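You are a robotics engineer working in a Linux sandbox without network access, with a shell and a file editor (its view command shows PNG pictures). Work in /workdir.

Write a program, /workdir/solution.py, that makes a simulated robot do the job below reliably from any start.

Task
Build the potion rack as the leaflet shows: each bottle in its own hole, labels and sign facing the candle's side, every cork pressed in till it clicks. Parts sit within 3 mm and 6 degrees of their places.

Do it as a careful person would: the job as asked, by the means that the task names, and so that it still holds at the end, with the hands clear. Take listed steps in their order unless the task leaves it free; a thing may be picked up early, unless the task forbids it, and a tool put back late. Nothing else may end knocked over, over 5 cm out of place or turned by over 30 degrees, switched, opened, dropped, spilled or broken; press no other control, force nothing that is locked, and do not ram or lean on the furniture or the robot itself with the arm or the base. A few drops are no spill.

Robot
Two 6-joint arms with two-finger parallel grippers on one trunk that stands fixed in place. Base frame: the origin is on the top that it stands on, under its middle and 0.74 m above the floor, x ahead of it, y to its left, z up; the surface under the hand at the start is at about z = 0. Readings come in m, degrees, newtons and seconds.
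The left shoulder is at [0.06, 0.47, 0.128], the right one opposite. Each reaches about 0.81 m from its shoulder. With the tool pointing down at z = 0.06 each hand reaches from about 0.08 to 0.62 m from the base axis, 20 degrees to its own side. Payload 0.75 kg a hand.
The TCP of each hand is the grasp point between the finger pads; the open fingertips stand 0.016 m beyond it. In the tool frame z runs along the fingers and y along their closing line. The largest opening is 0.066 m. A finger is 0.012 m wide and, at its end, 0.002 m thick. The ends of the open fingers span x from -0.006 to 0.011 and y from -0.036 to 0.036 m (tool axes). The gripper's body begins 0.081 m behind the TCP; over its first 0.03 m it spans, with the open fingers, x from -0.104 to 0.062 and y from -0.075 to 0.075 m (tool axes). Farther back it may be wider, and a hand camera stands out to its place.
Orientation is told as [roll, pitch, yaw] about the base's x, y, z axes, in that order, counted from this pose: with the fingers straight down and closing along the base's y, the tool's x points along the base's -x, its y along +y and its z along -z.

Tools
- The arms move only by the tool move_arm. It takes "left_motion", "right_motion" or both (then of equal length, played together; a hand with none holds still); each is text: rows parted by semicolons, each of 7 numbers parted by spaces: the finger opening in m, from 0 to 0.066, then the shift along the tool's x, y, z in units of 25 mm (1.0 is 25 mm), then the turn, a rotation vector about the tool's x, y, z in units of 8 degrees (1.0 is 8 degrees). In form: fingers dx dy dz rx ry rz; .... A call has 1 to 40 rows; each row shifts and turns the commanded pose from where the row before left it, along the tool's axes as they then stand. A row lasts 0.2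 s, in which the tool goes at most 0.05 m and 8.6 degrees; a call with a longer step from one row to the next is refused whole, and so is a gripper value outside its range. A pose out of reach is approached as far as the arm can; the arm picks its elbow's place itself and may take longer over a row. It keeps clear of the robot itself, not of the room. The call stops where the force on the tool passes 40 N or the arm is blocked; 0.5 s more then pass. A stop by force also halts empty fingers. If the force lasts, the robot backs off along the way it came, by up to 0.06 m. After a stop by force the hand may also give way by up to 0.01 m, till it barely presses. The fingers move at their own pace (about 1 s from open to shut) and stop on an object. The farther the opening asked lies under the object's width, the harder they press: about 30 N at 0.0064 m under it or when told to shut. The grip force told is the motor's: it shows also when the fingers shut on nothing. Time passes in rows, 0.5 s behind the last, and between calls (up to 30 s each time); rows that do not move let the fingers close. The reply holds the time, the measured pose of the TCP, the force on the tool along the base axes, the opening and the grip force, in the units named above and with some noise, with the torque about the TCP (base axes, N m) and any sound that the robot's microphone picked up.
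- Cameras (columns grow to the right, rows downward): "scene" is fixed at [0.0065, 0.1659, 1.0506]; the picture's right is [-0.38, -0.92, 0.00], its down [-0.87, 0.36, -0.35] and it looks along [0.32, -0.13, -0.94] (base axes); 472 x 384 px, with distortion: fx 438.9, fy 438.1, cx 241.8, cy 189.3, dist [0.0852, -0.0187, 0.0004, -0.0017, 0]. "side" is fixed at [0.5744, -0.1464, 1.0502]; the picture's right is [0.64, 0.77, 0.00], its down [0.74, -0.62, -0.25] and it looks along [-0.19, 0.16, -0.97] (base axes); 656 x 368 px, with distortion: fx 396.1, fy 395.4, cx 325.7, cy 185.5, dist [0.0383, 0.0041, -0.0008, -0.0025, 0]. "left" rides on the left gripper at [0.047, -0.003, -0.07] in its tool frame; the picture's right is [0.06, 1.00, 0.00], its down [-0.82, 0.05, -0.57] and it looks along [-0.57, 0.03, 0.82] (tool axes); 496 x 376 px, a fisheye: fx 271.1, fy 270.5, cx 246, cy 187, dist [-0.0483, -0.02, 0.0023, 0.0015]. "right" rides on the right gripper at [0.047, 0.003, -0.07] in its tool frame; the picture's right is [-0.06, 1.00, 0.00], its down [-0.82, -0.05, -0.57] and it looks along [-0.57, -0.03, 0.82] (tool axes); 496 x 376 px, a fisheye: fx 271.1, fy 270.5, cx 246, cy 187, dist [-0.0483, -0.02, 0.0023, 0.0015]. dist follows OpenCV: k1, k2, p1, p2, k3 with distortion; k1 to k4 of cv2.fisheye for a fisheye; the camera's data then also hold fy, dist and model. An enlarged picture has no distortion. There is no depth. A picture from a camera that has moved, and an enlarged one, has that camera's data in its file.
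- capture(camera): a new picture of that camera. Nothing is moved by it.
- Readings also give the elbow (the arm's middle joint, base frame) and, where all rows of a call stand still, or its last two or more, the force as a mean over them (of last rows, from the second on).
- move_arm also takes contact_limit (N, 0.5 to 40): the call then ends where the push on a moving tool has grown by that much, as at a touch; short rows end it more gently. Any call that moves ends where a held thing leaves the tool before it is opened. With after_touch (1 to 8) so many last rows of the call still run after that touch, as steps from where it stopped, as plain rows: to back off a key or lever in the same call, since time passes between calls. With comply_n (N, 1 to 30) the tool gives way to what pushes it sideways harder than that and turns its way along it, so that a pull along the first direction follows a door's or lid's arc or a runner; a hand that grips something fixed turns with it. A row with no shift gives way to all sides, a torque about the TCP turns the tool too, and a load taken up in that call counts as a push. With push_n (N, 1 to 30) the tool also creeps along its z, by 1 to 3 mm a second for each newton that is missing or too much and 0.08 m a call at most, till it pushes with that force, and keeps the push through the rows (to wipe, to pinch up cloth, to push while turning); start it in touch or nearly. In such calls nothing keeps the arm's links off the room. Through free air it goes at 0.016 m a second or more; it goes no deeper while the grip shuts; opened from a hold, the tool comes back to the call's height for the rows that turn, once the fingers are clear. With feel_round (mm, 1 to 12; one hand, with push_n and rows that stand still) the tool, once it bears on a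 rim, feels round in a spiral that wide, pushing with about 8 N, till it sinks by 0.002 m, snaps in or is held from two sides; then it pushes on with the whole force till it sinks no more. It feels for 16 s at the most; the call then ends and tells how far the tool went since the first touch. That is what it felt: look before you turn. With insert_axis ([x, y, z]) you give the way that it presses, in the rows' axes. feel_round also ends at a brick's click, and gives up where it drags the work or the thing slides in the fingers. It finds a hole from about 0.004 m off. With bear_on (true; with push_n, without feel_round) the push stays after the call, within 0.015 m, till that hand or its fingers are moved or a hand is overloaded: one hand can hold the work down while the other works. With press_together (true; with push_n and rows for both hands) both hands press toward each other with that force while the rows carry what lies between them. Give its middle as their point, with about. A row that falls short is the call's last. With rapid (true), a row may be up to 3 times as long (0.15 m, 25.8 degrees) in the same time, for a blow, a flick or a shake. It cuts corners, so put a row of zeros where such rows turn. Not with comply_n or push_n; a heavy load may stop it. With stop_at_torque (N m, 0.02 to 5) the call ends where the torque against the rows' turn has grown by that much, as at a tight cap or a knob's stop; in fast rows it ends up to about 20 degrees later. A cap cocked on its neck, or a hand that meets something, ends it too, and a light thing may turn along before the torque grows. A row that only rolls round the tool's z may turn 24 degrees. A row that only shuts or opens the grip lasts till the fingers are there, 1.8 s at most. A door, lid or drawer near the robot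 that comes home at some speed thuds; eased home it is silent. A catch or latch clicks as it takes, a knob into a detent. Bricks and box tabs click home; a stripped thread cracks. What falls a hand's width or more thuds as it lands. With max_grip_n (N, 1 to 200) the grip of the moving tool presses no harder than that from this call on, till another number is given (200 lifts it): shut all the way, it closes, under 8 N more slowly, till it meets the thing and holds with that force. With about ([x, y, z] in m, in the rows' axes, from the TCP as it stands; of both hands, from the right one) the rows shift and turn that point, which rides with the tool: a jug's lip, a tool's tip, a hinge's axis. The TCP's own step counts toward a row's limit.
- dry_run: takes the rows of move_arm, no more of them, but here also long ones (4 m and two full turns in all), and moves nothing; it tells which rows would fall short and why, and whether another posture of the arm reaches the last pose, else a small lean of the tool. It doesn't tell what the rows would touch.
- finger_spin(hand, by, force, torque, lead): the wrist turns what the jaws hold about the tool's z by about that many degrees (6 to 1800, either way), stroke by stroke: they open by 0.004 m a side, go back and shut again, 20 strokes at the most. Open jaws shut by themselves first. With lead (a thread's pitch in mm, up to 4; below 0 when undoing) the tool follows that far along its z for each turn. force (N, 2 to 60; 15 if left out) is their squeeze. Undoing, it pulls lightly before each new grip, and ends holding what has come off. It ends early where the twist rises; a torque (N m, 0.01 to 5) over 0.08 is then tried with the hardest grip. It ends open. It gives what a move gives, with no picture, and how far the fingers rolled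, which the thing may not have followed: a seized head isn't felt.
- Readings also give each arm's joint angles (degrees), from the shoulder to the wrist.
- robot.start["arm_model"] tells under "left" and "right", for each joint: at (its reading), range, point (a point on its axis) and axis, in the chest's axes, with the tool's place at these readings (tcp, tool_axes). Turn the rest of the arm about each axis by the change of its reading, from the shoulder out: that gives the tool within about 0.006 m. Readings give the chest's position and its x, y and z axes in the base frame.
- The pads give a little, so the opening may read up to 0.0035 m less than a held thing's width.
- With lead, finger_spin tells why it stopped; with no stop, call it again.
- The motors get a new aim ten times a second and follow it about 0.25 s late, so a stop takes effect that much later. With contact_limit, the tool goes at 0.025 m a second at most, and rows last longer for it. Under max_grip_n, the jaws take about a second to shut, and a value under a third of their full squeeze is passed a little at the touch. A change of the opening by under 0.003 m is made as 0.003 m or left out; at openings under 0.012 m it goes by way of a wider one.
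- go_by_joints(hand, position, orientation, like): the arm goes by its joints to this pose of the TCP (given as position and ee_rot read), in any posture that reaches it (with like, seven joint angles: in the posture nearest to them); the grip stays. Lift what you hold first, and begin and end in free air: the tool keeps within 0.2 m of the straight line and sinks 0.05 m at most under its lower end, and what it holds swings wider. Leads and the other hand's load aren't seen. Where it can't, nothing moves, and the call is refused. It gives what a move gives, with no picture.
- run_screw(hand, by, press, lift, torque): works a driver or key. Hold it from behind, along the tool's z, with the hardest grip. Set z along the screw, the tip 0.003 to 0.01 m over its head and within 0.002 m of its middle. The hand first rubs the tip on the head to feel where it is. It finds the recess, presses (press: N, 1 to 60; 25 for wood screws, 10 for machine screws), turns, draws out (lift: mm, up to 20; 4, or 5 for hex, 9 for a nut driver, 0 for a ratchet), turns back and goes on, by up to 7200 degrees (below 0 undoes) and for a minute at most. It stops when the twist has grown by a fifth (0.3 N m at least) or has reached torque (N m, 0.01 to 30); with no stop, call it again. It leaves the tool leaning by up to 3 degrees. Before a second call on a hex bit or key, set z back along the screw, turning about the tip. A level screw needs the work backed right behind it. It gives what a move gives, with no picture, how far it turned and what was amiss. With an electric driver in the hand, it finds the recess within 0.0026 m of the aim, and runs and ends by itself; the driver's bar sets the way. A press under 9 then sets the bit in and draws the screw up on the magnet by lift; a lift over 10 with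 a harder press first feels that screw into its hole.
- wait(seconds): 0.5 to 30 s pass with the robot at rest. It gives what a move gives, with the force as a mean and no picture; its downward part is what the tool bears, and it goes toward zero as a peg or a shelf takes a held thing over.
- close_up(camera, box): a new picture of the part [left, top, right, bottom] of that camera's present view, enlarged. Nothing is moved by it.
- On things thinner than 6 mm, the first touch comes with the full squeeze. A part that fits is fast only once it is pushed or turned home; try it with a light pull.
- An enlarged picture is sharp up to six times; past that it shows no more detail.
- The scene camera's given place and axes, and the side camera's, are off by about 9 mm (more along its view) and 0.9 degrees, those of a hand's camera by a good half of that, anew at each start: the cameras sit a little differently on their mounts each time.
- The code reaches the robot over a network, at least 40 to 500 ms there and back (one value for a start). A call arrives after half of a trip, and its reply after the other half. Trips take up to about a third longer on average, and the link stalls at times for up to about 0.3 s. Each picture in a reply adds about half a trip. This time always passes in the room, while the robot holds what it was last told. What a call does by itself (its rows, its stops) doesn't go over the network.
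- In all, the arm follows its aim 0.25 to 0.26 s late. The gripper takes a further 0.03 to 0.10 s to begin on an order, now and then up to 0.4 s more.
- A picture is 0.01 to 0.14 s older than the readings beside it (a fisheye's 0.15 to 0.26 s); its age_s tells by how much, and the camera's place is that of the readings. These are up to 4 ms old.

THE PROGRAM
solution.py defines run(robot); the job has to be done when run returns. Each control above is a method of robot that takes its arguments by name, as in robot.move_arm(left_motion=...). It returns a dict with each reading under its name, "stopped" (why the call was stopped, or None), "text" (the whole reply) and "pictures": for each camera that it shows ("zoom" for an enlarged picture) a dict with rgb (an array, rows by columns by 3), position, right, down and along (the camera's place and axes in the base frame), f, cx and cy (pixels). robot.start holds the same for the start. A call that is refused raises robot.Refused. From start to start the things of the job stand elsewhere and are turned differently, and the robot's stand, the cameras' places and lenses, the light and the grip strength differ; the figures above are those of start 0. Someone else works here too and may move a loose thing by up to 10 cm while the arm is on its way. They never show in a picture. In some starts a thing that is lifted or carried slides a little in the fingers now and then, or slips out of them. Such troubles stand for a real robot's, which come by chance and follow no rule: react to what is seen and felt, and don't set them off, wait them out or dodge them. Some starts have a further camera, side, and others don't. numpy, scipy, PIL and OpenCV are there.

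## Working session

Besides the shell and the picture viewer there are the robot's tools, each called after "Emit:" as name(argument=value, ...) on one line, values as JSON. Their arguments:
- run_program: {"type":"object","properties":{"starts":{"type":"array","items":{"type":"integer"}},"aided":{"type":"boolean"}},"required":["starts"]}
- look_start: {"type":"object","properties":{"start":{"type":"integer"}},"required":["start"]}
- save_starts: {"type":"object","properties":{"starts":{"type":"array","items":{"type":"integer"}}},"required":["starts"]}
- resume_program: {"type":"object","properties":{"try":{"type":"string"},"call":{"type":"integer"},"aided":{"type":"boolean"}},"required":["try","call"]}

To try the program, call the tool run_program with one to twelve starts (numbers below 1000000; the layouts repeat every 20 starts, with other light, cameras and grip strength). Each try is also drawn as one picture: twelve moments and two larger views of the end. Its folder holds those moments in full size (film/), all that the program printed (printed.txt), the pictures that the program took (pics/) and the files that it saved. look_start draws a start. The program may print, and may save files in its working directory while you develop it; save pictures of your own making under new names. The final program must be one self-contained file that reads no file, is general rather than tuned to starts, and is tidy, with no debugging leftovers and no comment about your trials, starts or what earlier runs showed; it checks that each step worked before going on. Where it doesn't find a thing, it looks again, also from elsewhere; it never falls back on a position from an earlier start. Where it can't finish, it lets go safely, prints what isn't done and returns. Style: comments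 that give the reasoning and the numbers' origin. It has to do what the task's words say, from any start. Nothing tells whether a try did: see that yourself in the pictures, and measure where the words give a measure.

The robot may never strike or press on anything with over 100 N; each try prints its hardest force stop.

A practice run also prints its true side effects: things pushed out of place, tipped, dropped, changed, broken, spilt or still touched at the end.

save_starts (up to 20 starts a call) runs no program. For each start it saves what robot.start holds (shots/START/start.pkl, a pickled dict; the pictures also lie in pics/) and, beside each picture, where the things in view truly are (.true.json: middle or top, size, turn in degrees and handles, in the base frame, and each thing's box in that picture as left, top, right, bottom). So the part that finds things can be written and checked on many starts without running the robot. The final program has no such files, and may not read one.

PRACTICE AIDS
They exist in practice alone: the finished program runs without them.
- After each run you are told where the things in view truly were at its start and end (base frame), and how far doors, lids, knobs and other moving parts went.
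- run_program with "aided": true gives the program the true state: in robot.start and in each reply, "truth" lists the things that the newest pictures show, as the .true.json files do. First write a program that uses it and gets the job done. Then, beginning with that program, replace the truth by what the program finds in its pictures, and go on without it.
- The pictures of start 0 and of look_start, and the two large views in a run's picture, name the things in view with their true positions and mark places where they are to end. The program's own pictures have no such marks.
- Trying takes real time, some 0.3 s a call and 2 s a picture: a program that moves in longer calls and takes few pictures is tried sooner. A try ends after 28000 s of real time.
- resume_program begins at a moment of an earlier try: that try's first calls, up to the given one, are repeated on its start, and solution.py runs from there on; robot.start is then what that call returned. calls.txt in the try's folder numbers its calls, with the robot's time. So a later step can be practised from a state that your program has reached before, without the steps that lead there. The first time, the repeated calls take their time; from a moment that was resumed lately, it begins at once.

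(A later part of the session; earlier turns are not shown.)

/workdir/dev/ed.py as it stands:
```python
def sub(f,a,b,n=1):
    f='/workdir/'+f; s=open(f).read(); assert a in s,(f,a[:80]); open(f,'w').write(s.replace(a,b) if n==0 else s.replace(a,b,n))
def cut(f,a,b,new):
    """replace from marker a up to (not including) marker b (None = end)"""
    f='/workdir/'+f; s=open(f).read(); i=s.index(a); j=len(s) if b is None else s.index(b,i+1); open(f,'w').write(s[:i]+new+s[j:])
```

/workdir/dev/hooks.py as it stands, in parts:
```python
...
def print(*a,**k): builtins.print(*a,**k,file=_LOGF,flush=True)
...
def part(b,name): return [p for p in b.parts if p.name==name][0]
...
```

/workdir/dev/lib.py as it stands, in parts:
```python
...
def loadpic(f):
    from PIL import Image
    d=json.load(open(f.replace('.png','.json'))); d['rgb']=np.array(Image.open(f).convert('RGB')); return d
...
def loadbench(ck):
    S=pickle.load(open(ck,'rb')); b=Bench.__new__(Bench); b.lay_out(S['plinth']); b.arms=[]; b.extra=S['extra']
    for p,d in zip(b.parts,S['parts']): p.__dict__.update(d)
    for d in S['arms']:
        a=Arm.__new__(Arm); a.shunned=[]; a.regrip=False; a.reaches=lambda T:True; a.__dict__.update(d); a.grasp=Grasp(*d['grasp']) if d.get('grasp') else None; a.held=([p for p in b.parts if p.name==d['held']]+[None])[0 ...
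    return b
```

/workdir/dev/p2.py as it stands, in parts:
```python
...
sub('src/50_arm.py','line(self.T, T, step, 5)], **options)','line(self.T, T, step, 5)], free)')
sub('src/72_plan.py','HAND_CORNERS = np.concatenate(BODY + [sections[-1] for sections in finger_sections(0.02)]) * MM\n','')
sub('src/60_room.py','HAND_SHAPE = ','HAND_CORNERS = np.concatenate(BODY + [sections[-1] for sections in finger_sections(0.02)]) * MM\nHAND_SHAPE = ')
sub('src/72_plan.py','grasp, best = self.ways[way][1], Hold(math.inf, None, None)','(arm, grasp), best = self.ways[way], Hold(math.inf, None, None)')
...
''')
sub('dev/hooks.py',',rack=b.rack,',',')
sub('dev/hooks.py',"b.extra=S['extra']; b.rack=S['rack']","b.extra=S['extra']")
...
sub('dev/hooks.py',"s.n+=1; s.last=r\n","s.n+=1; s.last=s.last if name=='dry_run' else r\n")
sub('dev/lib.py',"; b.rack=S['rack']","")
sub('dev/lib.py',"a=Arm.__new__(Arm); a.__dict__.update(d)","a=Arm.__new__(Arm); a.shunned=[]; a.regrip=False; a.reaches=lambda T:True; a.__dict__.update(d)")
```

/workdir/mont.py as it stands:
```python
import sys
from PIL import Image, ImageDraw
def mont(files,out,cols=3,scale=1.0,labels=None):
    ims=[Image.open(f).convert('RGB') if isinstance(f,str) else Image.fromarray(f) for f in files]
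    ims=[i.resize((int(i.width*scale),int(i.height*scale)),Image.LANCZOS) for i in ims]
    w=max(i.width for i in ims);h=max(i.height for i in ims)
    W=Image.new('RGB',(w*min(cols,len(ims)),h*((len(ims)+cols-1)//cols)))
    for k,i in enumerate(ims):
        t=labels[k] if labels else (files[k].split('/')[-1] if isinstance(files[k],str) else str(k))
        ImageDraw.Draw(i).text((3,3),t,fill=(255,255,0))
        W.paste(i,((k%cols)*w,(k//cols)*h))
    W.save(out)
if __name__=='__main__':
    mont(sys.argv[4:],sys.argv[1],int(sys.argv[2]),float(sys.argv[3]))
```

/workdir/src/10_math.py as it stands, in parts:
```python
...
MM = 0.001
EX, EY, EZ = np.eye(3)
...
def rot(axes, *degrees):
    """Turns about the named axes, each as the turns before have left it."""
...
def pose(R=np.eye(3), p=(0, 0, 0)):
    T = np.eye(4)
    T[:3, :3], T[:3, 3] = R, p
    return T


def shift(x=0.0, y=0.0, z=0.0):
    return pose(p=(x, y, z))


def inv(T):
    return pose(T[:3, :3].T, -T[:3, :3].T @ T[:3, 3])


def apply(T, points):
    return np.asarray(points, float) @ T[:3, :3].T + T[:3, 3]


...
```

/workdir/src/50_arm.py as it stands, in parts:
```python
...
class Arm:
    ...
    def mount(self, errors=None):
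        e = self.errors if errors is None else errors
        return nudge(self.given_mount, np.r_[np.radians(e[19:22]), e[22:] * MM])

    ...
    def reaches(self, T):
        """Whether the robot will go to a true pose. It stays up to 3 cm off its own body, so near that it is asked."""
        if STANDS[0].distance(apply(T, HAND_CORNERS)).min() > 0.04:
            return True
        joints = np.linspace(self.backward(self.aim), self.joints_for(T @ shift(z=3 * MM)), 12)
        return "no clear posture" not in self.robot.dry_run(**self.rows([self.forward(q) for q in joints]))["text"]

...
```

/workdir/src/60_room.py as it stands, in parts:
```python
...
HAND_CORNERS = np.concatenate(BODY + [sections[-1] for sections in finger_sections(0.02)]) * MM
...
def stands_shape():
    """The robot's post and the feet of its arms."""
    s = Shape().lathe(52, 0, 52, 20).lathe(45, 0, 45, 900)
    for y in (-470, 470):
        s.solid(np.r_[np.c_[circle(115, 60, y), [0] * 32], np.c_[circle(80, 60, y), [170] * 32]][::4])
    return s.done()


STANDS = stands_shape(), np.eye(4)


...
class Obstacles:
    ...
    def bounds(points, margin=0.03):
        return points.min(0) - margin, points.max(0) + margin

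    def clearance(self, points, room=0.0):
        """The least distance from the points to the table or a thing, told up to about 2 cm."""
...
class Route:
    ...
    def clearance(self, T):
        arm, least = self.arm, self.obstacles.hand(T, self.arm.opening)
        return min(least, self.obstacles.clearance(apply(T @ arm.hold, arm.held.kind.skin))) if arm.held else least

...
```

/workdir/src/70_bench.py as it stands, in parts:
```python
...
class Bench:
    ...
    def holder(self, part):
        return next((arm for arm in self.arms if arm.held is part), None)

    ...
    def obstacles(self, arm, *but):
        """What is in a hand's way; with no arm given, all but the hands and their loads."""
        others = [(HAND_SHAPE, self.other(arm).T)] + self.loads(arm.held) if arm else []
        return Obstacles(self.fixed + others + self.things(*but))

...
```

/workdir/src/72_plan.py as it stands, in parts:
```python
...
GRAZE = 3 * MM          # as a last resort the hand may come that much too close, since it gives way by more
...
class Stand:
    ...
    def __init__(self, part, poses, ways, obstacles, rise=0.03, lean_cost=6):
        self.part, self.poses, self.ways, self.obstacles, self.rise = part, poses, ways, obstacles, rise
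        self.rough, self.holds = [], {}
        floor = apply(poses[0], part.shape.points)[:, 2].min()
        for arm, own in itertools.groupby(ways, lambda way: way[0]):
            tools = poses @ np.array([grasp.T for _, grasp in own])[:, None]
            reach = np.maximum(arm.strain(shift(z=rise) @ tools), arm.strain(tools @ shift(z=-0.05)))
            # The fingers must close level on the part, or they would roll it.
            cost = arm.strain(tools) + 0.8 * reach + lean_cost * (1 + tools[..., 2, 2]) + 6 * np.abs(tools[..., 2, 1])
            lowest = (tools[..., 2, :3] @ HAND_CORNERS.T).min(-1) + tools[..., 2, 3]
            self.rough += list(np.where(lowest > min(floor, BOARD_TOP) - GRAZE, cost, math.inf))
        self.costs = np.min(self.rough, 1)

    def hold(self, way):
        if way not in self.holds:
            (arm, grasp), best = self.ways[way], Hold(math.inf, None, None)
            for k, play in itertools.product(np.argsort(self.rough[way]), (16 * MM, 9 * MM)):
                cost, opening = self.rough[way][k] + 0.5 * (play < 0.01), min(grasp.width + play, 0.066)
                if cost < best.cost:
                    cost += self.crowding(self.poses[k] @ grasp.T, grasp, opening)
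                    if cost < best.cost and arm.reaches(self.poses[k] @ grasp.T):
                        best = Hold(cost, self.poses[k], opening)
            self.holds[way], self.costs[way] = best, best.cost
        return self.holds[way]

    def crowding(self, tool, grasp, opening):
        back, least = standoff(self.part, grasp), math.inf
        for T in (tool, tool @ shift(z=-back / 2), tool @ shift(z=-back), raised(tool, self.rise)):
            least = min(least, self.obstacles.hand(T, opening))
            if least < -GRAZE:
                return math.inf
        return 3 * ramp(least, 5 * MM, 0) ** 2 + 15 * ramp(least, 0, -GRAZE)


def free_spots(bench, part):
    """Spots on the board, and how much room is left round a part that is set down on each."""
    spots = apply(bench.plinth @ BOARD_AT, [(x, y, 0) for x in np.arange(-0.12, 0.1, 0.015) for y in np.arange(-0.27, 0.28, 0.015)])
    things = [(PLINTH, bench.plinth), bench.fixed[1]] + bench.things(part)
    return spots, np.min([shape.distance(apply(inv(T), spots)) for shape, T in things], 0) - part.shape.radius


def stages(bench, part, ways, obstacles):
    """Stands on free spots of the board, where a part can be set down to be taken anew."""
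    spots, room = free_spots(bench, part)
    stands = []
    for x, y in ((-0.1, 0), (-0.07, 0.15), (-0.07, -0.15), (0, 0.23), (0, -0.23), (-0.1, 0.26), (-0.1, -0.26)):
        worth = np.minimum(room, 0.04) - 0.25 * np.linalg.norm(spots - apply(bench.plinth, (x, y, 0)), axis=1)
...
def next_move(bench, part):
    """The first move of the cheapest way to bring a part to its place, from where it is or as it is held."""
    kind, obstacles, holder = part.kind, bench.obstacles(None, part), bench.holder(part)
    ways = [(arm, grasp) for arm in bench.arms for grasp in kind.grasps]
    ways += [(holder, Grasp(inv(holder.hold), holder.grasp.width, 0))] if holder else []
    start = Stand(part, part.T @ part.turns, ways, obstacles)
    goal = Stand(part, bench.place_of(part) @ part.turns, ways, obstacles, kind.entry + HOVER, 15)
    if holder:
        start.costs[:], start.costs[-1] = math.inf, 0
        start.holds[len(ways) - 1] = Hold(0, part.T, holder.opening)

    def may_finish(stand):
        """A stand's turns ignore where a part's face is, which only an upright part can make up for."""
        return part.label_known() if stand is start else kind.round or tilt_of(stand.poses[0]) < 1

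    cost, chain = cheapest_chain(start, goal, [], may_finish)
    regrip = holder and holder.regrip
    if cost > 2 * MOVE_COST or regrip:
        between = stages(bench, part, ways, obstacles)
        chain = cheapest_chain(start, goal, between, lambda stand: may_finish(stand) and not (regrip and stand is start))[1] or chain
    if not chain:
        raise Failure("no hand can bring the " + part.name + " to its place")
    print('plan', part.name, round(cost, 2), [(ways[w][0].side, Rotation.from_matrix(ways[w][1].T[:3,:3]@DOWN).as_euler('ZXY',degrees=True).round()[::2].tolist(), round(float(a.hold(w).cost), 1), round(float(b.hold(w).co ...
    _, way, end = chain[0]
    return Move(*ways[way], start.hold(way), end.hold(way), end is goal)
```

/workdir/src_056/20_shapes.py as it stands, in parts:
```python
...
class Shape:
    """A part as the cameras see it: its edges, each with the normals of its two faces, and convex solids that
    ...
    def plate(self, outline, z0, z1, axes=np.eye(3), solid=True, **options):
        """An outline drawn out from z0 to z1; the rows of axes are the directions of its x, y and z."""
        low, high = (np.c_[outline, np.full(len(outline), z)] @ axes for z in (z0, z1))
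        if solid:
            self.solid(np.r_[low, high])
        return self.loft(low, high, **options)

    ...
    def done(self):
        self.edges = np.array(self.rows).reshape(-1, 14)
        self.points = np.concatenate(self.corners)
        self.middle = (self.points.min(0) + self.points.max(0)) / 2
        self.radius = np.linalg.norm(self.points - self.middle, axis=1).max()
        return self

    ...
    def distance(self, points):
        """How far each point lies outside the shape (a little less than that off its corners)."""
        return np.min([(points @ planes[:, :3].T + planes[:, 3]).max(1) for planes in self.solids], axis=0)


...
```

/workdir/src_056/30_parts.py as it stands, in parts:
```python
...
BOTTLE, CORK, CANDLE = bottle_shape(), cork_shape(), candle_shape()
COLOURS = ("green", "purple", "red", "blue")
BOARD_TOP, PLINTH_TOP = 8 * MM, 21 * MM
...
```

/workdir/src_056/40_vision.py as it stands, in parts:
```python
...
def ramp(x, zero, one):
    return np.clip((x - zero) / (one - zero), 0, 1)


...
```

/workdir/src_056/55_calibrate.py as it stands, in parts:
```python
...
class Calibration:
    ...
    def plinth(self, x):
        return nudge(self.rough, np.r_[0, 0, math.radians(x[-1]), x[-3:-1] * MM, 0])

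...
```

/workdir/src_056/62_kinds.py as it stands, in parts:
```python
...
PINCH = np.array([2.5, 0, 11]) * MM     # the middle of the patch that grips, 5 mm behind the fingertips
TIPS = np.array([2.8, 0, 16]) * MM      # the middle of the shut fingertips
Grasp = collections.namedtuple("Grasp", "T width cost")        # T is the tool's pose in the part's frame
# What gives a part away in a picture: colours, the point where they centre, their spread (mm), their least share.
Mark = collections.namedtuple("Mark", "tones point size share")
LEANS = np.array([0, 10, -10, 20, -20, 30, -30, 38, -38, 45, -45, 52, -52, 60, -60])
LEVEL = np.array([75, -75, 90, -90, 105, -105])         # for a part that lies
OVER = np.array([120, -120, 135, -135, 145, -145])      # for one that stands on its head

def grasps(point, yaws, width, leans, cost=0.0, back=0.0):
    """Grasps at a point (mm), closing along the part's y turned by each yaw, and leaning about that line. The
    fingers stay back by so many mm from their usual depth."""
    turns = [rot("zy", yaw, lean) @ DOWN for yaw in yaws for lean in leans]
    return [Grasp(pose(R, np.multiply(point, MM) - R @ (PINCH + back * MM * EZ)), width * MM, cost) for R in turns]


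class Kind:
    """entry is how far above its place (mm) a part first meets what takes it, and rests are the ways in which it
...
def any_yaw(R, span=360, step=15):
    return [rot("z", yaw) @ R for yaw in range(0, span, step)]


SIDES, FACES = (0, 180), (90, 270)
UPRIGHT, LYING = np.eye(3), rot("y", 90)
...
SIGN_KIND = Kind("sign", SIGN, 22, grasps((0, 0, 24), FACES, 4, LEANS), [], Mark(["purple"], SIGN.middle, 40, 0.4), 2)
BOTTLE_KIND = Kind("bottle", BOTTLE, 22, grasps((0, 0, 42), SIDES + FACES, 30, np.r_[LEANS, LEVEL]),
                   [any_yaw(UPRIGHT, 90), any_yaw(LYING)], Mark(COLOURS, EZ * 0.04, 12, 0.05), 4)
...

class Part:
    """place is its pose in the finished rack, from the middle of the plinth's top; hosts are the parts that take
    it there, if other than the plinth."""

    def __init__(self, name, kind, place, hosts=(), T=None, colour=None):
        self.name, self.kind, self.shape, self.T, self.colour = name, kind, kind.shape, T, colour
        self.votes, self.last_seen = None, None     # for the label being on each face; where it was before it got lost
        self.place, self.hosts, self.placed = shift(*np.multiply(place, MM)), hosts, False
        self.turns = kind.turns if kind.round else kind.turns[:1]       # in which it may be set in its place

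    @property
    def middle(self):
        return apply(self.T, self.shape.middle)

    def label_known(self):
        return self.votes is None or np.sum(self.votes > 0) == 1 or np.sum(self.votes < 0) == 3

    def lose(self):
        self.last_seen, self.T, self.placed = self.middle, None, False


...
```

View /workdir/pics/m.png

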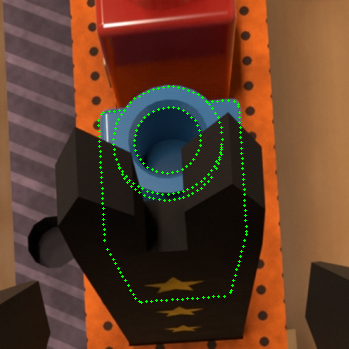

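```bash
cd /workdir/dev && python3 - <<'E'
from ed import *
# grasps
sub('src/62_kinds.py','''Grasp = collections.namedtuple("Grasp", "T width cost")        # T is the tool's pose in the part's frame
''','''# T is the tool's pose in the part's frame. A rough grasp serves only to get a part out of a tight spot.
Grasp = collections.namedtuple("Grasp", "T width cost rough")
''')
sub('src/62_kinds.py','''def grasps(point, yaws, width, leans, cost=0.0, back=0.0):''','''def grasps(point, yaws, width, leans, cost=0.0, back=0.0, rough=False):''')
sub('src/62_kinds.py','''    return [Grasp(pose(R, np.multiply(point, MM) - R @ (PINCH + back * MM * EZ)), width * MM, cost) for R in turns]''',
'''    return [Grasp(pose(R, np.multiply(point, MM) - R @ (PINCH + back * MM * EZ)), width * MM, cost + rough, rough)
            for R in turns]''')
cut('src/62_kinds.py','BOTTLE_KIND =','class Part','''BOTTLE_GRASPS = (grasps((0, 0, 42), SIDES + FACES, 30, np.r_[LEANS, LEVEL])
                 + grasps((0, 0, 13), SIDES + FACES, 30, LEVEL, rough=True)
                 + grasps((0, 0, 64), range(0, 360, 30), 20, LEANS[:9], rough=True))        # by the lip
BOTTLE_KIND = Kind("bottle", BOTTLE, 22, BOTTLE_GRASPS, [any_yaw(UPRIGHT, 90), any_yaw(LYING)],
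                   Mark(COLOURS, EZ * 0.04, 12, 0.05), 4)
# Distance is what one camera tells worst, and with the tool leaning back that would be sideways to the neck.
CORK_GRASPS = ([grasps((0, 0, 15), [0], 19, [lean], 2 * ramp(lean, 5, -20))[0] for lean in LEANS]
               + grasps((0, 0, 13), [0], 19, LEVEL) + grasps((0, 0, 9), [0], 19, OVER, back=0.5))
CORK_KIND = Kind("cork", CORK, 8, CORK_GRASPS, [[UPRIGHT], [rot("y", 180)], any_yaw(LYING, step=30)],
                 Mark(["tan"], CORK.middle, 7, 0.5), 24)
CANDLE_GRASPS = (grasps((0, 0, 32), [0], 16, np.r_[LEANS, LEVEL], back=1.5)
                 + grasps((0, 0, 6), [0], 16, LEVEL, back=2, rough=True))
CANDLE_KIND = Kind("candle", CANDLE, 9, CANDLE_GRASPS, [[UPRIGHT], any_yaw(LYING)],
                   Mark(["flame"], EZ * 0.051, 4, 0.02), 24)


''')
# cloths
sub('src/60_room.py','''STANDS = stands_shape(), np.eye(4)
''','''def hems_shape():
    """The ground covered by the shirt and the napkin that lie off the board's ends, from the plinth."""
    shirt = (48, 378), (112, 448), (100, 560), (0, 600), (-90, 540), (-80, 475), (-35, 405), (-10, 392)
    napkin = (63, -354), (100, -378), (120, -500), (60, -575), (-20, -570), (-32, -400)
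    return Shape().plate(shirt, -60, 0).plate(napkin, -60, 0).done()


STANDS, HEMS = (stands_shape(), np.eye(4)), hems_shape()
''')
cut('src/72_plan.py','        self.rough, self.holds = [], {}','    def hold(self, way)','''        self.tools, self.bounds, self.holds = poses @ np.array([grasp.T for _, grasp in ways])[:, None], 0, {}
        floor, strain = apply(poses[0], part.shape.points)[:, 2].min(), []
        for arm, own in itertools.groupby(range(len(ways)), lambda way: ways[way][0]):
            tools = self.tools[list(own)]
            reach = np.maximum(arm.strain(shift(z=rise) @ tools), arm.strain(tools @ shift(z=-0.05)))
            strain += list(arm.strain(tools) + 0.8 * reach)
        up = self.tools[..., 2, :]
        lowest = (up[..., :3] @ HAND_CORNERS.T).min(-1) + up[..., 3]
        # The fingers must close level on the part, or they would roll it.
        self.charge(np.where(lowest > min(floor, BOARD_TOP) - GRAZE, strain, math.inf)
                    + lean_cost * (1 + up[..., 2]) + 6 * np.abs(up[..., 1]))

    def charge(self, extra):
        self.bounds = self.bounds + extra
        self.costs = self.bounds.min(1)

''')
sub('src/72_plan.py','self.rough[way]','self.bounds[way]',0)
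sub('src/72_plan.py','''                    cost += self.crowding(self.poses[k] @ grasp.T, grasp, opening)
                    if cost < best.cost and arm.reaches(self.poses[k] @ grasp.T):''','''                    cost += self.crowding(self.tools[way, k], grasp, opening) + self.blindness(arm, self.tools[way, k])
                    if cost < best.cost and arm.reaches(self.tools[way, k]):''')
sub('src/72_plan.py','''        return 3 * ramp(least, 5 * MM, 0) ** 2 + 15 * ramp(least, 0, -GRAZE)
''','''        return 3 * ramp(least, 5 * MM, 0) ** 2 + 15 * ramp(least, 0, -GRAZE)

    def blindness(self, arm, tool):
        """A cost for something standing between the camera and the part, in the fingers or once they have drawn back."""
        eyes = arm.mount()[:3, 3] - np.outer([0, 0.05], EZ)
        sights = apply(tool, np.linspace(eyes, 0.25 * eyes, 14).reshape(-1, 3))
        return 1.5 * ramp(self.obstacles.clearance(sights), 6 * MM, 0)


def cloth_cost(bench, stand):
    """A cost for fingertips that would come down on a cloth and pinch it along with the part."""
    sides = np.array([[grasp.width / 2 + 8 * MM] for _, grasp in stand.ways])[..., None] * stand.tools[..., :3, 1]
    tips = (stand.tools @ np.r_[TIPS, 1])[..., :3] + np.array([sides, -sides])
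    return 10 * ramp(HEMS.distance(apply(inv(bench.plinth), tips).reshape(-1, 3)), 5 * MM, -20 * MM).reshape(tips.shape[:-1]).max(0)
''')
sub('src/72_plan.py','''Grasp(inv(holder.hold), holder.grasp.width, 0))] if holder else []''','''holder.grasp._replace(T=inv(holder.hold), cost=0))] if holder else []''')
sub('src/72_plan.py','''    if holder:
        start.costs[:]''','''    start.charge(cloth_cost(bench, start))
    goal.charge(np.array([[math.inf if grasp.rough else 0] for _, grasp in ways]))
    if holder:
        start.costs[:]''')
sub('dev/hooks.py',"Grasp(*d['grasp'])","Grasp(*(d['grasp']+(False,))[:4])")
sub('dev/lib.py',"Grasp(*d['grasp'])","Grasp(*(d['grasp']+(False,))[:4])")
E
cat r4.py; cd .. ; cp -r src src_065
```

```text
from lib import *
import time
print([(k.name,len(k.skin)) for k in (END_KIND,SHELF_KIND,SIGN_KIND,BOTTLE_KIND,CORK_KIND,CANDLE_KIND)])
for s in sys.argv[1:]:
  b=loadbench('/workdir/runs/055_start%s/ck_found.pkl'%s)
  for a in b.arms: a.q=a.joints_for(a.home); a.opening=0.066
  for p in b.parts:
    if p.T is None: continue
    p.votes=None
    for _ in range(3):
        try:
            m=next_move(b,p); arm=m.arm; t=time.time(); back=standoff(p,m.grasp)
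            arm.opening=m.start.opening
            Route(arm,m.start.T@m.grasp.T@shift(z=-back),b.obstacles(arm)).legs()
            arm.q=arm.joints_for(raised(m.start.T@m.grasp.T,0.035)); arm.held=p; arm.grasp=m.grasp; arm.hold=inv(m.grasp.T); arm.opening=m.grasp.width
            goal=raised(m.end.T,p.kind.entry*m.final+HOVER)@inv(arm.hold)
            legs=Route(arm,goal,b.obstacles(arm)).legs()
            arm.held=None; p.T=m.end.T; arm.opening=m.end.opening; arm.q=arm.joints_for(m.end.T@m.grasp.T@shift(z=-back))
            Route(arm,arm.home,b.obstacles(arm)).legs(); arm.q=arm.joints_for(arm.home)
            print('     ok',p.name,[(l[-1][:3,3]*1000).round().tolist() for l in legs],round(time.time()-t,1))
        except Failure as e:
            print('FAIL',p.name,e); p.T=b.place_of(p); arm.held=None; arm.q=arm.joints_for(arm.home); break
        if m.final: break
    p.placed=True
```

Emit:
save_starts(starts=[100,101,102,103,104,105,106,107,108,109,110,111,112,113,114,115,116,117,118,119])

```text
shots/100: start.pkl, pics/000_scene.true.json, pics/000_right.true.json, pics/000_left.true.json, pics/000_side.true.json
shots/101: start.pkl, pics/000_scene.true.json, pics/000_right.true.json, pics/000_left.true.json, pics/000_side.true.json
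shots/102: start.pkl, pics/000_scene.true.json, pics/000_right.true.json, pics/000_left.true.json, pics/000_side.true.json
shots/103: start.pkl, pics/000_scene.true.json, pics/000_right.true.json, pics/000_left.true.json, pics/000_side.true.json
shots/104: start.pkl, pics/000_scene.true.json, pics/000_right.true.json, pics/000_left.true.json, pics/000_side.true.json
shots/105: start.pkl, pics/000_scene.true.json, pics/000_right.true.json, pics/000_left.true.json, pics/000_side.true.json
shots/106: start.pkl, pics/000_scene.true.json, pics/000_right.true.json, pics/000_left.true.json, pics/000_side.true.json
shots/107: start.pkl, pics/000_scene.true.json, pics/000_right.true.json, pics/000_left.true.json, pics/000_side.true.json
shots/108: start.pkl, pics/000_scene.true.json, pics/000_right.true.json, pics/000_left.true.json, pics/000_side.true.json
shots/109: start.pkl, pics/000_scene.true.json, pics/000_right.true.json, pics/000_left.true.json, pics/000_side.true.json
shots/110: start.pkl, pics/000_scene.true.json, pics/000_right.true.json, pics/000_left.true.json, pics/000_side.true.json
shots/111: start.pkl, pics/000_scene.true.json, pics/000_right.true.json, pics/000_left.true.json, pics/000_side.true.json
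shots/112: start.pkl, pics/000_scene.true.json, pics/000_right.true.json, pics/000_left.true.json, pics/000_side.true.json
shots/113: start.pkl, pics/000_scene.true.json, pics/000_right.true.json, pics/000_left.true.json, pics/000_side.true.json
shots/114: start.pkl, pics/000_scene.true.json, pics/000_right.true.json, pics/000_left.true.json, pics/000_side.true.json
shots/115: start.pkl, pics/000_scene.true.json, pics/000_right.true.json, pics/000_left.true.json, pics/000_side.true.json
shots/116: start.pkl, pics/000_scene.true.json, pics/000_right.true.json, pics/000_left.true.json, pics/000_side.true.json
shots/117: start.pkl, pics/000_scene.true.json, pics/000_right.true.json, pics/000_left.true.json, pics/000_side.true.json
shots/118: start.pkl, pics/000_scene.true.json, pics/000_right.true.json, pics/000_left.true.json, pics/000_side.true.json
shots/119: start.pkl, pics/000_scene.true.json, pics/000_right.true.json, pics/000_left.true.json, pics/000_side.true.json
```

Emit:
save_starts(starts=[120,121,122,123,124,125,126,127,128,129,130,131,132,133,134,135,136,137,138,139])

```text
shots/120: start.pkl, pics/000_scene.true.json, pics/000_right.true.json, pics/000_left.true.json, pics/000_side.true.json
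shots/121: start.pkl, pics/000_scene.true.json, pics/000_right.true.json, pics/000_left.true.json, pics/000_side.true.json
shots/122: start.pkl, pics/000_scene.true.json, pics/000_right.true.json, pics/000_left.true.json, pics/000_side.true.json
shots/123: start.pkl, pics/000_scene.true.json, pics/000_right.true.json, pics/000_left.true.json, pics/000_side.true.json
shots/124: start.pkl, pics/000_scene.true.json, pics/000_right.true.json, pics/000_left.true.json, pics/000_side.true.json
shots/125: start.pkl, pics/000_scene.true.json, pics/000_right.true.json, pics/000_left.true.json, pics/000_side.true.json
shots/126: start.pkl, pics/000_scene.true.json, pics/000_right.true.json, pics/000_left.true.json, pics/000_side.true.json
shots/127: start.pkl, pics/000_scene.true.json, pics/000_right.true.json, pics/000_left.true.json, pics/000_side.true.json
shots/128: start.pkl, pics/000_scene.true.json, pics/000_right.true.json, pics/000_left.true.json, pics/000_side.true.json
shots/129: start.pkl, pics/000_scene.true.json, pics/000_right.true.json, pics/000_left.true.json, pics/000_side.true.json
shots/130: start.pkl, pics/000_scene.true.json, pics/000_right.true.json, pics/000_left.true.json, pics/000_side.true.json
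shots/131: start.pkl, pics/000_scene.true.json, pics/000_right.true.json, pics/000_left.true.json, pics/000_side.true.json
shots/132: start.pkl, pics/000_scene.true.json, pics/000_right.true.json, pics/000_left.true.json, pics/000_side.true.json
shots/133: start.pkl, pics/000_scene.true.json, pics/000_right.true.json, pics/000_left.true.json, pics/000_side.true.json
shots/134: start.pkl, pics/000_scene.true.json, pics/000_right.true.json, pics/000_left.true.json, pics/000_side.true.json
shots/135: start.pkl, pics/000_scene.true.json, pics/000_right.true.json, pics/000_left.true.json, pics/000_side.true.json
shots/136: start.pkl, pics/000_scene.true.json, pics/000_right.true.json, pics/000_left.true.json, pics/000_side.true.json
shots/137: start.pkl, pics/000_scene.true.json, pics/000_right.true.json, pics/000_left.true.json, pics/000_side.true.json
shots/138: start.pkl, pics/000_scene.true.json, pics/000_right.true.json, pics/000_left.true.json, pics/000_side.true.json
shots/139: start.pkl, pics/000_scene.true.json, pics/000_right.true.json, pics/000_left.true.json, pics/000_side.true.json
```

Emit:
save_starts(starts=[140,141,142,143,144,145,146,147,148,149,150,151,152,153,154,155,156,157,158,26])

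```text
shots/140: start.pkl, pics/000_scene.true.json, pics/000_right.true.json, pics/000_left.true.json, pics/000_side.true.json
shots/141: start.pkl, pics/000_scene.true.json, pics/000_right.true.json, pics/000_left.true.json, pics/000_side.true.json
shots/142: start.pkl, pics/000_scene.true.json, pics/000_right.true.json, pics/000_left.true.json, pics/000_side.true.json
shots/143: start.pkl, pics/000_scene.true.json, pics/000_right.true.json, pics/000_left.true.json, pics/000_side.true.json
shots/144: start.pkl, pics/000_scene.true.json, pics/000_right.true.json, pics/000_left.true.json, pics/000_side.true.json
shots/145: start.pkl, pics/000_scene.true.json, pics/000_right.true.json, pics/000_left.true.json, pics/000_side.true.json
shots/146: start.pkl, pics/000_scene.true.json, pics/000_right.true.json, pics/000_left.true.json, pics/000_side.true.json
shots/147: start.pkl, pics/000_scene.true.json, pics/000_right.true.json, pics/000_left.true.json, pics/000_side.true.json
shots/148: start.pkl, pics/000_scene.true.json, pics/000_right.true.json, pics/000_left.true.json, pics/000_side.true.json
shots/149: start.pkl, pics/000_scene.true.json, pics/000_right.true.json, pics/000_left.true.json, pics/000_side.true.json
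shots/150: start.pkl, pics/000_scene.true.json, pics/000_right.true.json, pics/000_left.true.json, pics/000_side.true.json
shots/151: start.pkl, pics/000_scene.true.json, pics/000_right.true.json, pics/000_left.true.json, pics/000_side.true.json
shots/152: start.pkl, pics/000_scene.true.json, pics/000_right.true.json, pics/000_left.true.json, pics/000_side.true.json
shots/153: start.pkl, pics/000_scene.true.json, pics/000_right.true.json, pics/000_left.true.json, pics/000_side.true.json
shots/154: start.pkl, pics/000_scene.true.json, pics/000_right.true.json, pics/000_left.true.json, pics/000_side.true.json
shots/155: start.pkl, pics/000_scene.true.json, pics/000_right.true.json, pics/000_left.true.json, pics/000_side.true.json
shots/156: start.pkl, pics/000_scene.true.json, pics/000_right.true.json, pics/000_left.true.json, pics/000_side.true.json
shots/157: start.pkl, pics/000_scene.true.json, pics/000_right.true.json, pics/000_left.true.json, pics/000_side.true.json
shots/158: start.pkl, pics/000_scene.true.json, pics/000_right.true.json, pics/000_left.true.json, pics/000_side.true.json
shots/26: start.pkl, pics/000_scene.true.json, pics/000_right.true.json, pics/000_left.true.json, pics/000_side.true.json
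```

```bash
cd /workdir/dev && python3 - <<'E'
from lib import *
rows=[]
for d in glob.glob('/workdir/shots/*'):
    s=int(d.split('/')[-1])
    for side in('left','right'):
        im=cv2.imread(d+'/pics/000_%s.png'%side)[...,::-1]
        roi=im[20:190,110:380].reshape(-1,3).astype(float)
        rows.append((float((roi[:,0]>=252).mean()),float((roi[:,1]>=252).mean()),np.median(roi,0).tolist(),s,side))
rows.sort(key=lambda r:-r[2][1])
for r in rows[:14]+rows[-5:]: print(r)
print(np.percentile([r[2][1] for r in rows],[0,5,25,50,75,95,100]))
sel=rows[:8]+rows[-4:]
ims=[cv2.putText(cv2.resize(cv2.imread('/workdir/shots/%d/pics/000_%s.png'%r[3:]),None,fx=.75,fy=.75),'%d %s'%r[3:],(4,18),0,.6,(0,255,255),2) for r in sel]
ims=[cv2.resize(i,(372,282)) for i in ims]
cv2.imwrite('/workdir/pics/m.png',np.vstack([np.hstack(ims[k*4:k*4+4]) for k in range(3)]))
E
```

```text
(0.2687363834422658, 0.10013071895424837, [225.0, 157.0, 100.0], 26, 'left')
(0.02904139433551198, 0.0, [192.0, 151.0, 99.0], 112, 'right')
(0.0, 0.0, [181.0, 147.0, 96.0], 2, 'left')
(0.0, 0.0, [169.0, 138.0, 92.0], 152, 'right')
(0.0, 0.0, [167.0, 137.0, 90.0], 12, 'right')
(0.0, 0.0, [174.0, 133.0, 90.0], 142, 'left')
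(0.0, 0.0, [176.0, 129.0, 83.0], 12, 'left')
(0.0, 0.0, [154.0, 126.0, 84.0], 132, 'right')
(0.0, 0.0, [160.0, 119.0, 78.0], 119, 'left')
(0.0, 0.0, [164.0, 117.0, 78.0], 122, 'left')
(0.00130718954248366, 0.0, [155.0, 113.0, 79.0], 102, 'right')
(0.00065359477124183, 0.0008061002178649237, [161.0, 113.0, 74.0], 109, 'left')
(0.000392156862745098, 0.0, [159.0, 112.0, 69.0], 155, 'left')
(0.009694989106753813, 0.0, [160.0, 111.0, 72.0], 103, 'left')
(0.0, 0.0, [110.0, 77.0, 51.0], 19, 'right')
(0.0, 0.0, [106.0, 77.0, 53.0], 153, 'right')
(0.0, 0.0, [110.0, 76.0, 49.0], 101, 'right')
(0.0, 0.0, [101.0, 72.0, 48.0], 127, 'right')
(0.0, 0.0, [97.0, 72.0, 53.0], 114, 'right')
[ 72.    78.95  85.    91.5   99.25 119.35 157.  ]
```

View /workdir/pics/m.png

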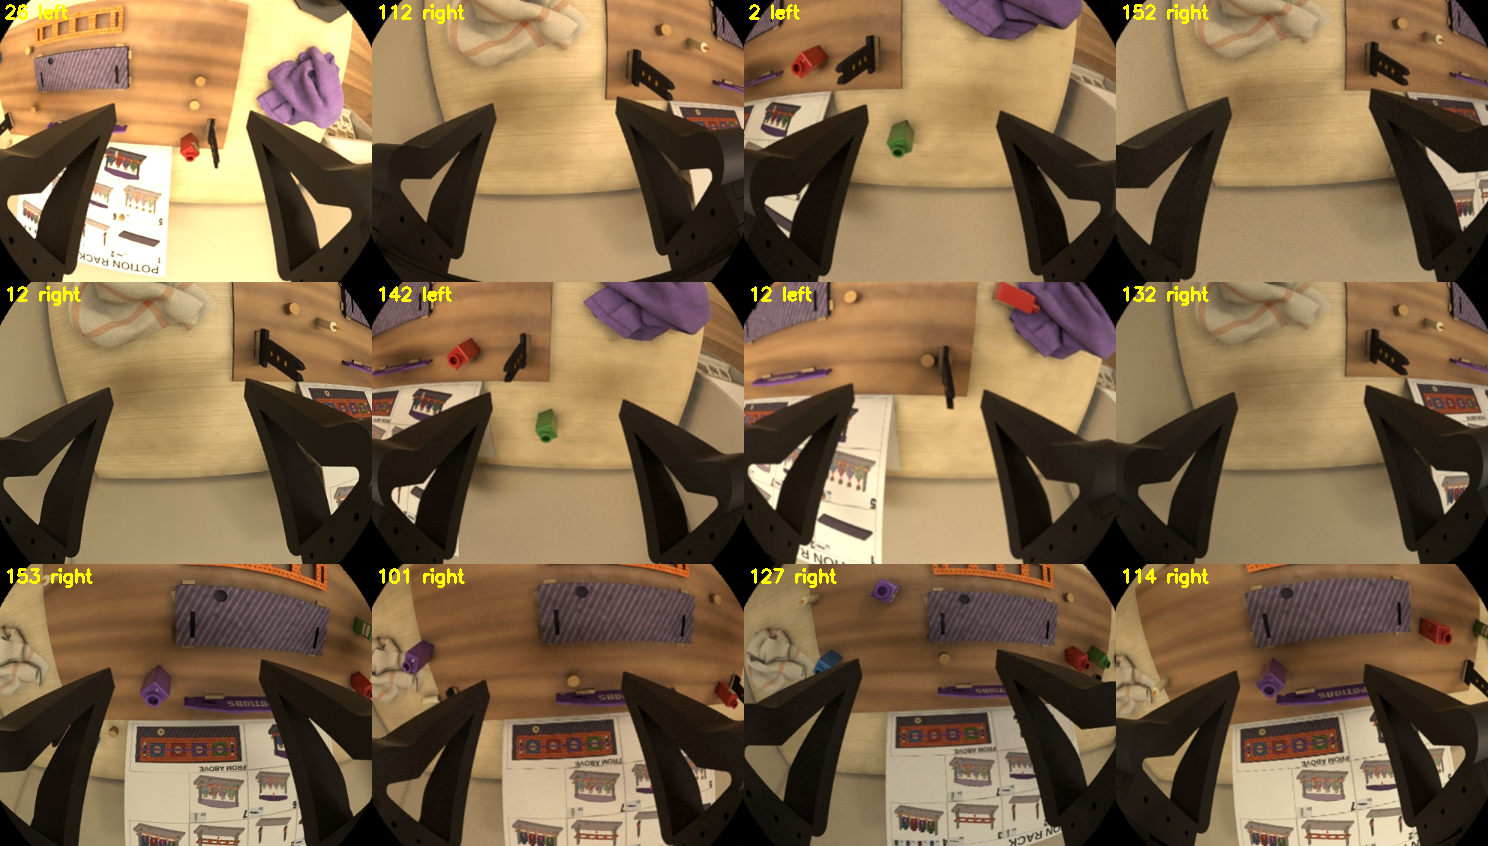

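```bash
cd /workdir/dev && grep -v "^   route" ../runs/064_start26/log.txt | head -40 | cut -c1-120; ls ../runs/064_start26/pics | grep zoom.png | tr '\n' ' '; python3 - <<'E'
from lib import *
import matplotlib
E
```

```text
   cal right False 0.9 302 [ 1.33  0.22  0.06 -0.15 -0.02 -5.54]
   cal right True 1.0 202 [ 0.14 -0.53 -0.48 -1.32 -1.89  7.78]
   cal right False 0.79 326 [-0.11  0.    0.15 -1.79 -1.05 -0.29]
   cal right True 1.0 248 [ 0.01 -0.18  0.   -0.12  0.03  0.27]
   cal right False 0.85 296 [-0.01 -0.46  0.14  1.85 -1.04 -0.26]
   cal right False 0.83 251 [-0.07  0.15  0.01 -0.76 -0.92 -1.35]
   cal right False 0.84 287 [ 0.09  0.    0.06 -0.27  0.45 -0.53]
   cal right False 0.92 421 [ 0.13 -0.12 -0.02  0.2  -0.29 -0.29]
   cal right False 0.88 376 [-0.03 -0.18 -0.01  0.28  0.22 -0.24]
   cal right False 0.88 342 [ 0.04 -0.19 -0.04  0.08  0.23  0.39]
   cal right False 0.98 184 [ 0.04  0.13  0.01 -0.65 -0.21 -0.16]
   cal right False 0.82 229 [ 0.05 -0.15  0.07 -0.21  0.34  0.6 ]
   cal right False 0.85 179 [-0.02  0.04 -0.01 -0.22  0.09 -0.27]
   cal right False 0.92 355 [ 0.04 -0.16  0.06  0.2  -0.51  0.39]
   cal left False 0.67 226 [ 1.18  0.53 -0.91  9.91  6.17 -1.12]
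   cal left True 1.0 188 [ 0.29 -0.17 -0.05 -2.2   0.55  0.3 ]
   cal left False 0.62 219 [ 1.39  0.74 -0.78  7.63  6.68 -1.94]
   cal left True 0.99 245 [ 0.    0.07  0.01 -0.13 -0.02  0.15]
   cal left False 0.62 196 [ 0.98  0.37 -1.53  1.9   3.79 -4.02]
   cal left False 0.6 149 [ 1.63 -0.02 -0.83  6.47  5.9  -6.5 ]
   cal left False 0.61 177 [ 1.17 -0.29 -1.18  4.55  4.83 -3.45]
   cal left False 0.59 244 [ 0.67  0.3  -1.09  5.09  5.78 -1.45]
   cal left False 0.48 172 [ 0.87  0.53 -1.24  7.06  4.16 -0.05]
   cal left False 0.61 224 [ 1.07 -0.49 -1.24  7.26  3.5   0.02]
   cal left False 0.98 166 [ 0.84  0.93 -0.85  2.35  6.27 -2.48]
   cal left False 0.72 176 [ 0.49 -0.32 -0.05 -0.73  0.03 -4.19]
   cal left False 0.76 158 [ 0.13  0.07  0.11  0.76 -0.41  0.18]
   cal left False 0.8 272 [-0.42  0.02 -0.17 -1.4  -0.42  1.97]
Stopped: the left camera gives too few clear views of the kit
Not done: right end, left end, shelf, green bottle, purple bottle, red bottle, blue bottle, cork of the green bottle, co
VERDICT BAD 110 9
rig 223.7/0/0 lef 223.7/0/0 she 112.4/0/0 gre 232.6/0/48 pur 269.6/0/48 red 286.5/0/179 blu 243.2/0/179 cor 199.0/0/0 co
009_zoom.png 011_zoom.png 013_zoom.png 015_zoom.png 020_zoom.png 023_zoom.png 028_zoom.png 032_zoom.png 036_zoom.png 039_zoom.png 043_zoom.png 047_zoom.png 051_zoom.png 055_zoom.png 059_zoom.png 063_zoom.png 067_zoom.png 072_zoom.png 075_zoom.png 077_zoom.png 079_zoom.png 084_zoom.png 087_zoom.png 092_zoom.png 095_zoom.png 099_zoom.png 102_zoom.png 106_zoom.png 109_zoom.png 113_zoom.png 117_zoom.png 120_zoom.png 124_zoom.png 127_zoom.png Traceback (most recent call last):
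  File "<stdin>", line 2, in <module>
ModuleNotFoundError: No module named 'matplotlib'
```

```bash
cd /workdir/dev && python3 - <<'E'
from lib import *
P=shift(0.335,-0.015,0.021)
ims=[]
for n in ('009','072','099','102'):
    p=loadpic('/workdir/runs/064_start26/pics/%s_zoom.png'%n); rgb=p['rgb']; ims.append(cv2.resize(rgb,(640,372)))
    f=cv2.GaussianBlur(rgb.astype('f4'),(0,0),1)
    log=np.log(f+4); u,v=log[...,0]-log[...,1],log[...,2]-log[...,1]
    print(n,rgb.shape)
    for lo in np.arange(-1.3,-0.2,0.1):
        m=(v>lo)&(v<=lo+0.1)&(f[...,0]>70)
        if m.sum()>100: print('  v %.1f n %6d clip %.2f'%(lo,m.sum(),(f[m][:,0]>250).mean()),'u',np.percentile(u[m],[10,50,90]).round(2),np.median(f[m],0))
cv2.imwrite('/workdir/pics/m.png',np.vstack([np.hstack(ims[:2]),np.hstack(ims[2:])])[...,::-1])
E
```

```text
009 (496, 496, 3)
  v -1.3 n    141 clip 0.00 u [0.83 0.87 0.91] [167.822   67.911   16.9963]
  v -1.2 n    748 clip 0.00 u [0.8  0.82 0.86] [183.3372  78.2426  22.3275]
  v -1.1 n   1740 clip 0.00 u [0.75 0.78 0.82] [202.3355  89.8343  28.954 ]
  v -1.0 n   1619 clip 0.00 u [0.71 0.74 0.78] [209.5531  97.3613  34.7493]
  v -0.9 n   1606 clip 0.00 u [0.66 0.69 0.73] [217.4052 107.4198  43.3484]
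  v -0.8 n   1816 clip 0.00 u [0.59 0.63 0.67] [224.5206 117.5305  52.4727]
  v -0.7 n   1559 clip 0.00 u [0.35 0.55 0.6 ] [164.9467  99.5924  50.2569]
  v -0.6 n  10693 clip 0.00 u [0.33 0.37 0.43] [147.6833  99.1495  57.4668]
  v -0.5 n  57877 clip 0.00 u [0.29 0.34 0.37] [161.1939 114.0464  70.3618]
  v -0.4 n  96474 clip 0.00 u [0.13 0.16 0.2 ] [233.9042 198.9747 141.0837]
  v -0.3 n   4918 clip 0.00 u [0.12 0.16 0.34] [180.865  153.0784 116.9769]
072 (496, 496, 3)
  v -1.3 n    122 clip 0.02 u [0.84 0.86 0.92] [214.3435  88.7568  23.315 ]
  v -1.2 n    603 clip 0.27 u [0.54 0.82 0.86] [231.0265 101.5536  29.5619]
  v -1.1 n   2318 clip 0.62 u [0.42 0.54 0.79] [252.6814 143.4847  47.9539]
  v -1.0 n   2098 clip 0.47 u [0.35 0.46 0.7 ] [249.1407 154.1772  56.3867]
  v -0.9 n   2798 clip 0.52 u [0.27 0.34 0.61] [250.4894 177.4548  72.8677]
  v -0.8 n   1565 clip 0.35 u [0.23 0.35 0.59] [245.1604 171.5206  77.9922]
  v -0.7 n   1494 clip 0.04 u [0.3  0.41 0.54] [195.6501 124.3956  63.8564]
  v -0.6 n  44215 clip 0.53 u [0.21 0.33 0.39] [252.4073 179.0329 105.2215]
  v -0.5 n  46434 clip 0.27 u [0.16 0.33 0.37] [225.1156 158.5768  98.2182]
  v -0.4 n  16654 clip 0.60 u [-0.    0.05  0.32] [254.1885 239.6837 167.325 ]
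  v -0.3 n  26332 clip 0.90 u [-0.    0.    0.02] [254.6409 254.6348 200.6021]
099 (496, 496, 3)
  v -1.3 n    135 clip 0.00 u [0.69 0.77 0.84] [151.2472  66.4237  16.2229]
  v -1.2 n    286 clip 0.00 u [0.62 0.76 0.83] [165.963   74.1714  20.9729]
  v -1.1 n    563 clip 0.31 u [0.35 0.53 0.78] [221.1805 125.2165  41.6045]
  v -1.0 n   2017 clip 0.59 u [0.28 0.36 0.54] [252.0274 173.8219  64.2339]
  v -0.9 n   2240 clip 0.56 u [0.22 0.28 0.45] [250.9041 187.7981  77.0429]
  v -0.8 n   1361 clip 0.52 u [0.18 0.27 0.49] [250.215  189.9972  87.0546]
  v -0.7 n   1051 clip 0.18 u [0.23 0.35 0.47] [228.854  158.5245  81.0175]
  v -0.6 n  43790 clip 0.90 u [0.14 0.24 0.35] [254.616  199.7811 117.1975]
  v -0.5 n  55664 clip 0.44 u [0.22 0.32 0.36] [244.6711 171.7764 105.1367]
  v -0.4 n  31077 clip 0.57 u [0.   0.09 0.22] [253.93   227.2123 158.7899]
  v -0.3 n  15791 clip 0.60 u [-0.    0.    0.19] [254.2836 254.1785 190.7939]
102 (496, 496, 3)
  v -1.0 n    526 clip 0.38 u [0.32 0.41 0.64] [241.4262 158.2823  60.1291]
  v -0.9 n   2134 clip 0.48 u [0.25 0.3  0.5 ] [249.7483 184.3486  76.428 ]
  v -0.8 n   2452 clip 0.53 u [0.19 0.25 0.42] [250.5287 193.5466  87.3747]
  v -0.7 n   1533 clip 0.30 u [0.13 0.33 0.64] [238.2684 140.341   70.9566]
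  v -0.6 n  46306 clip 0.50 u [0.18 0.36 0.39] [249.4415 173.4665 101.9709]
  v -0.5 n  64351 clip 0.37 u [0.19 0.33 0.36] [239.4382 168.0096 104.4281]
  v -0.4 n  29576 clip 0.47 u [0.02 0.15 0.26] [247.0433 210.8283 145.653 ]
  v -0.3 n  12668 clip 0.67 u [-0.    0.    0.19] [254.4637 254.3383 195.1476]
```

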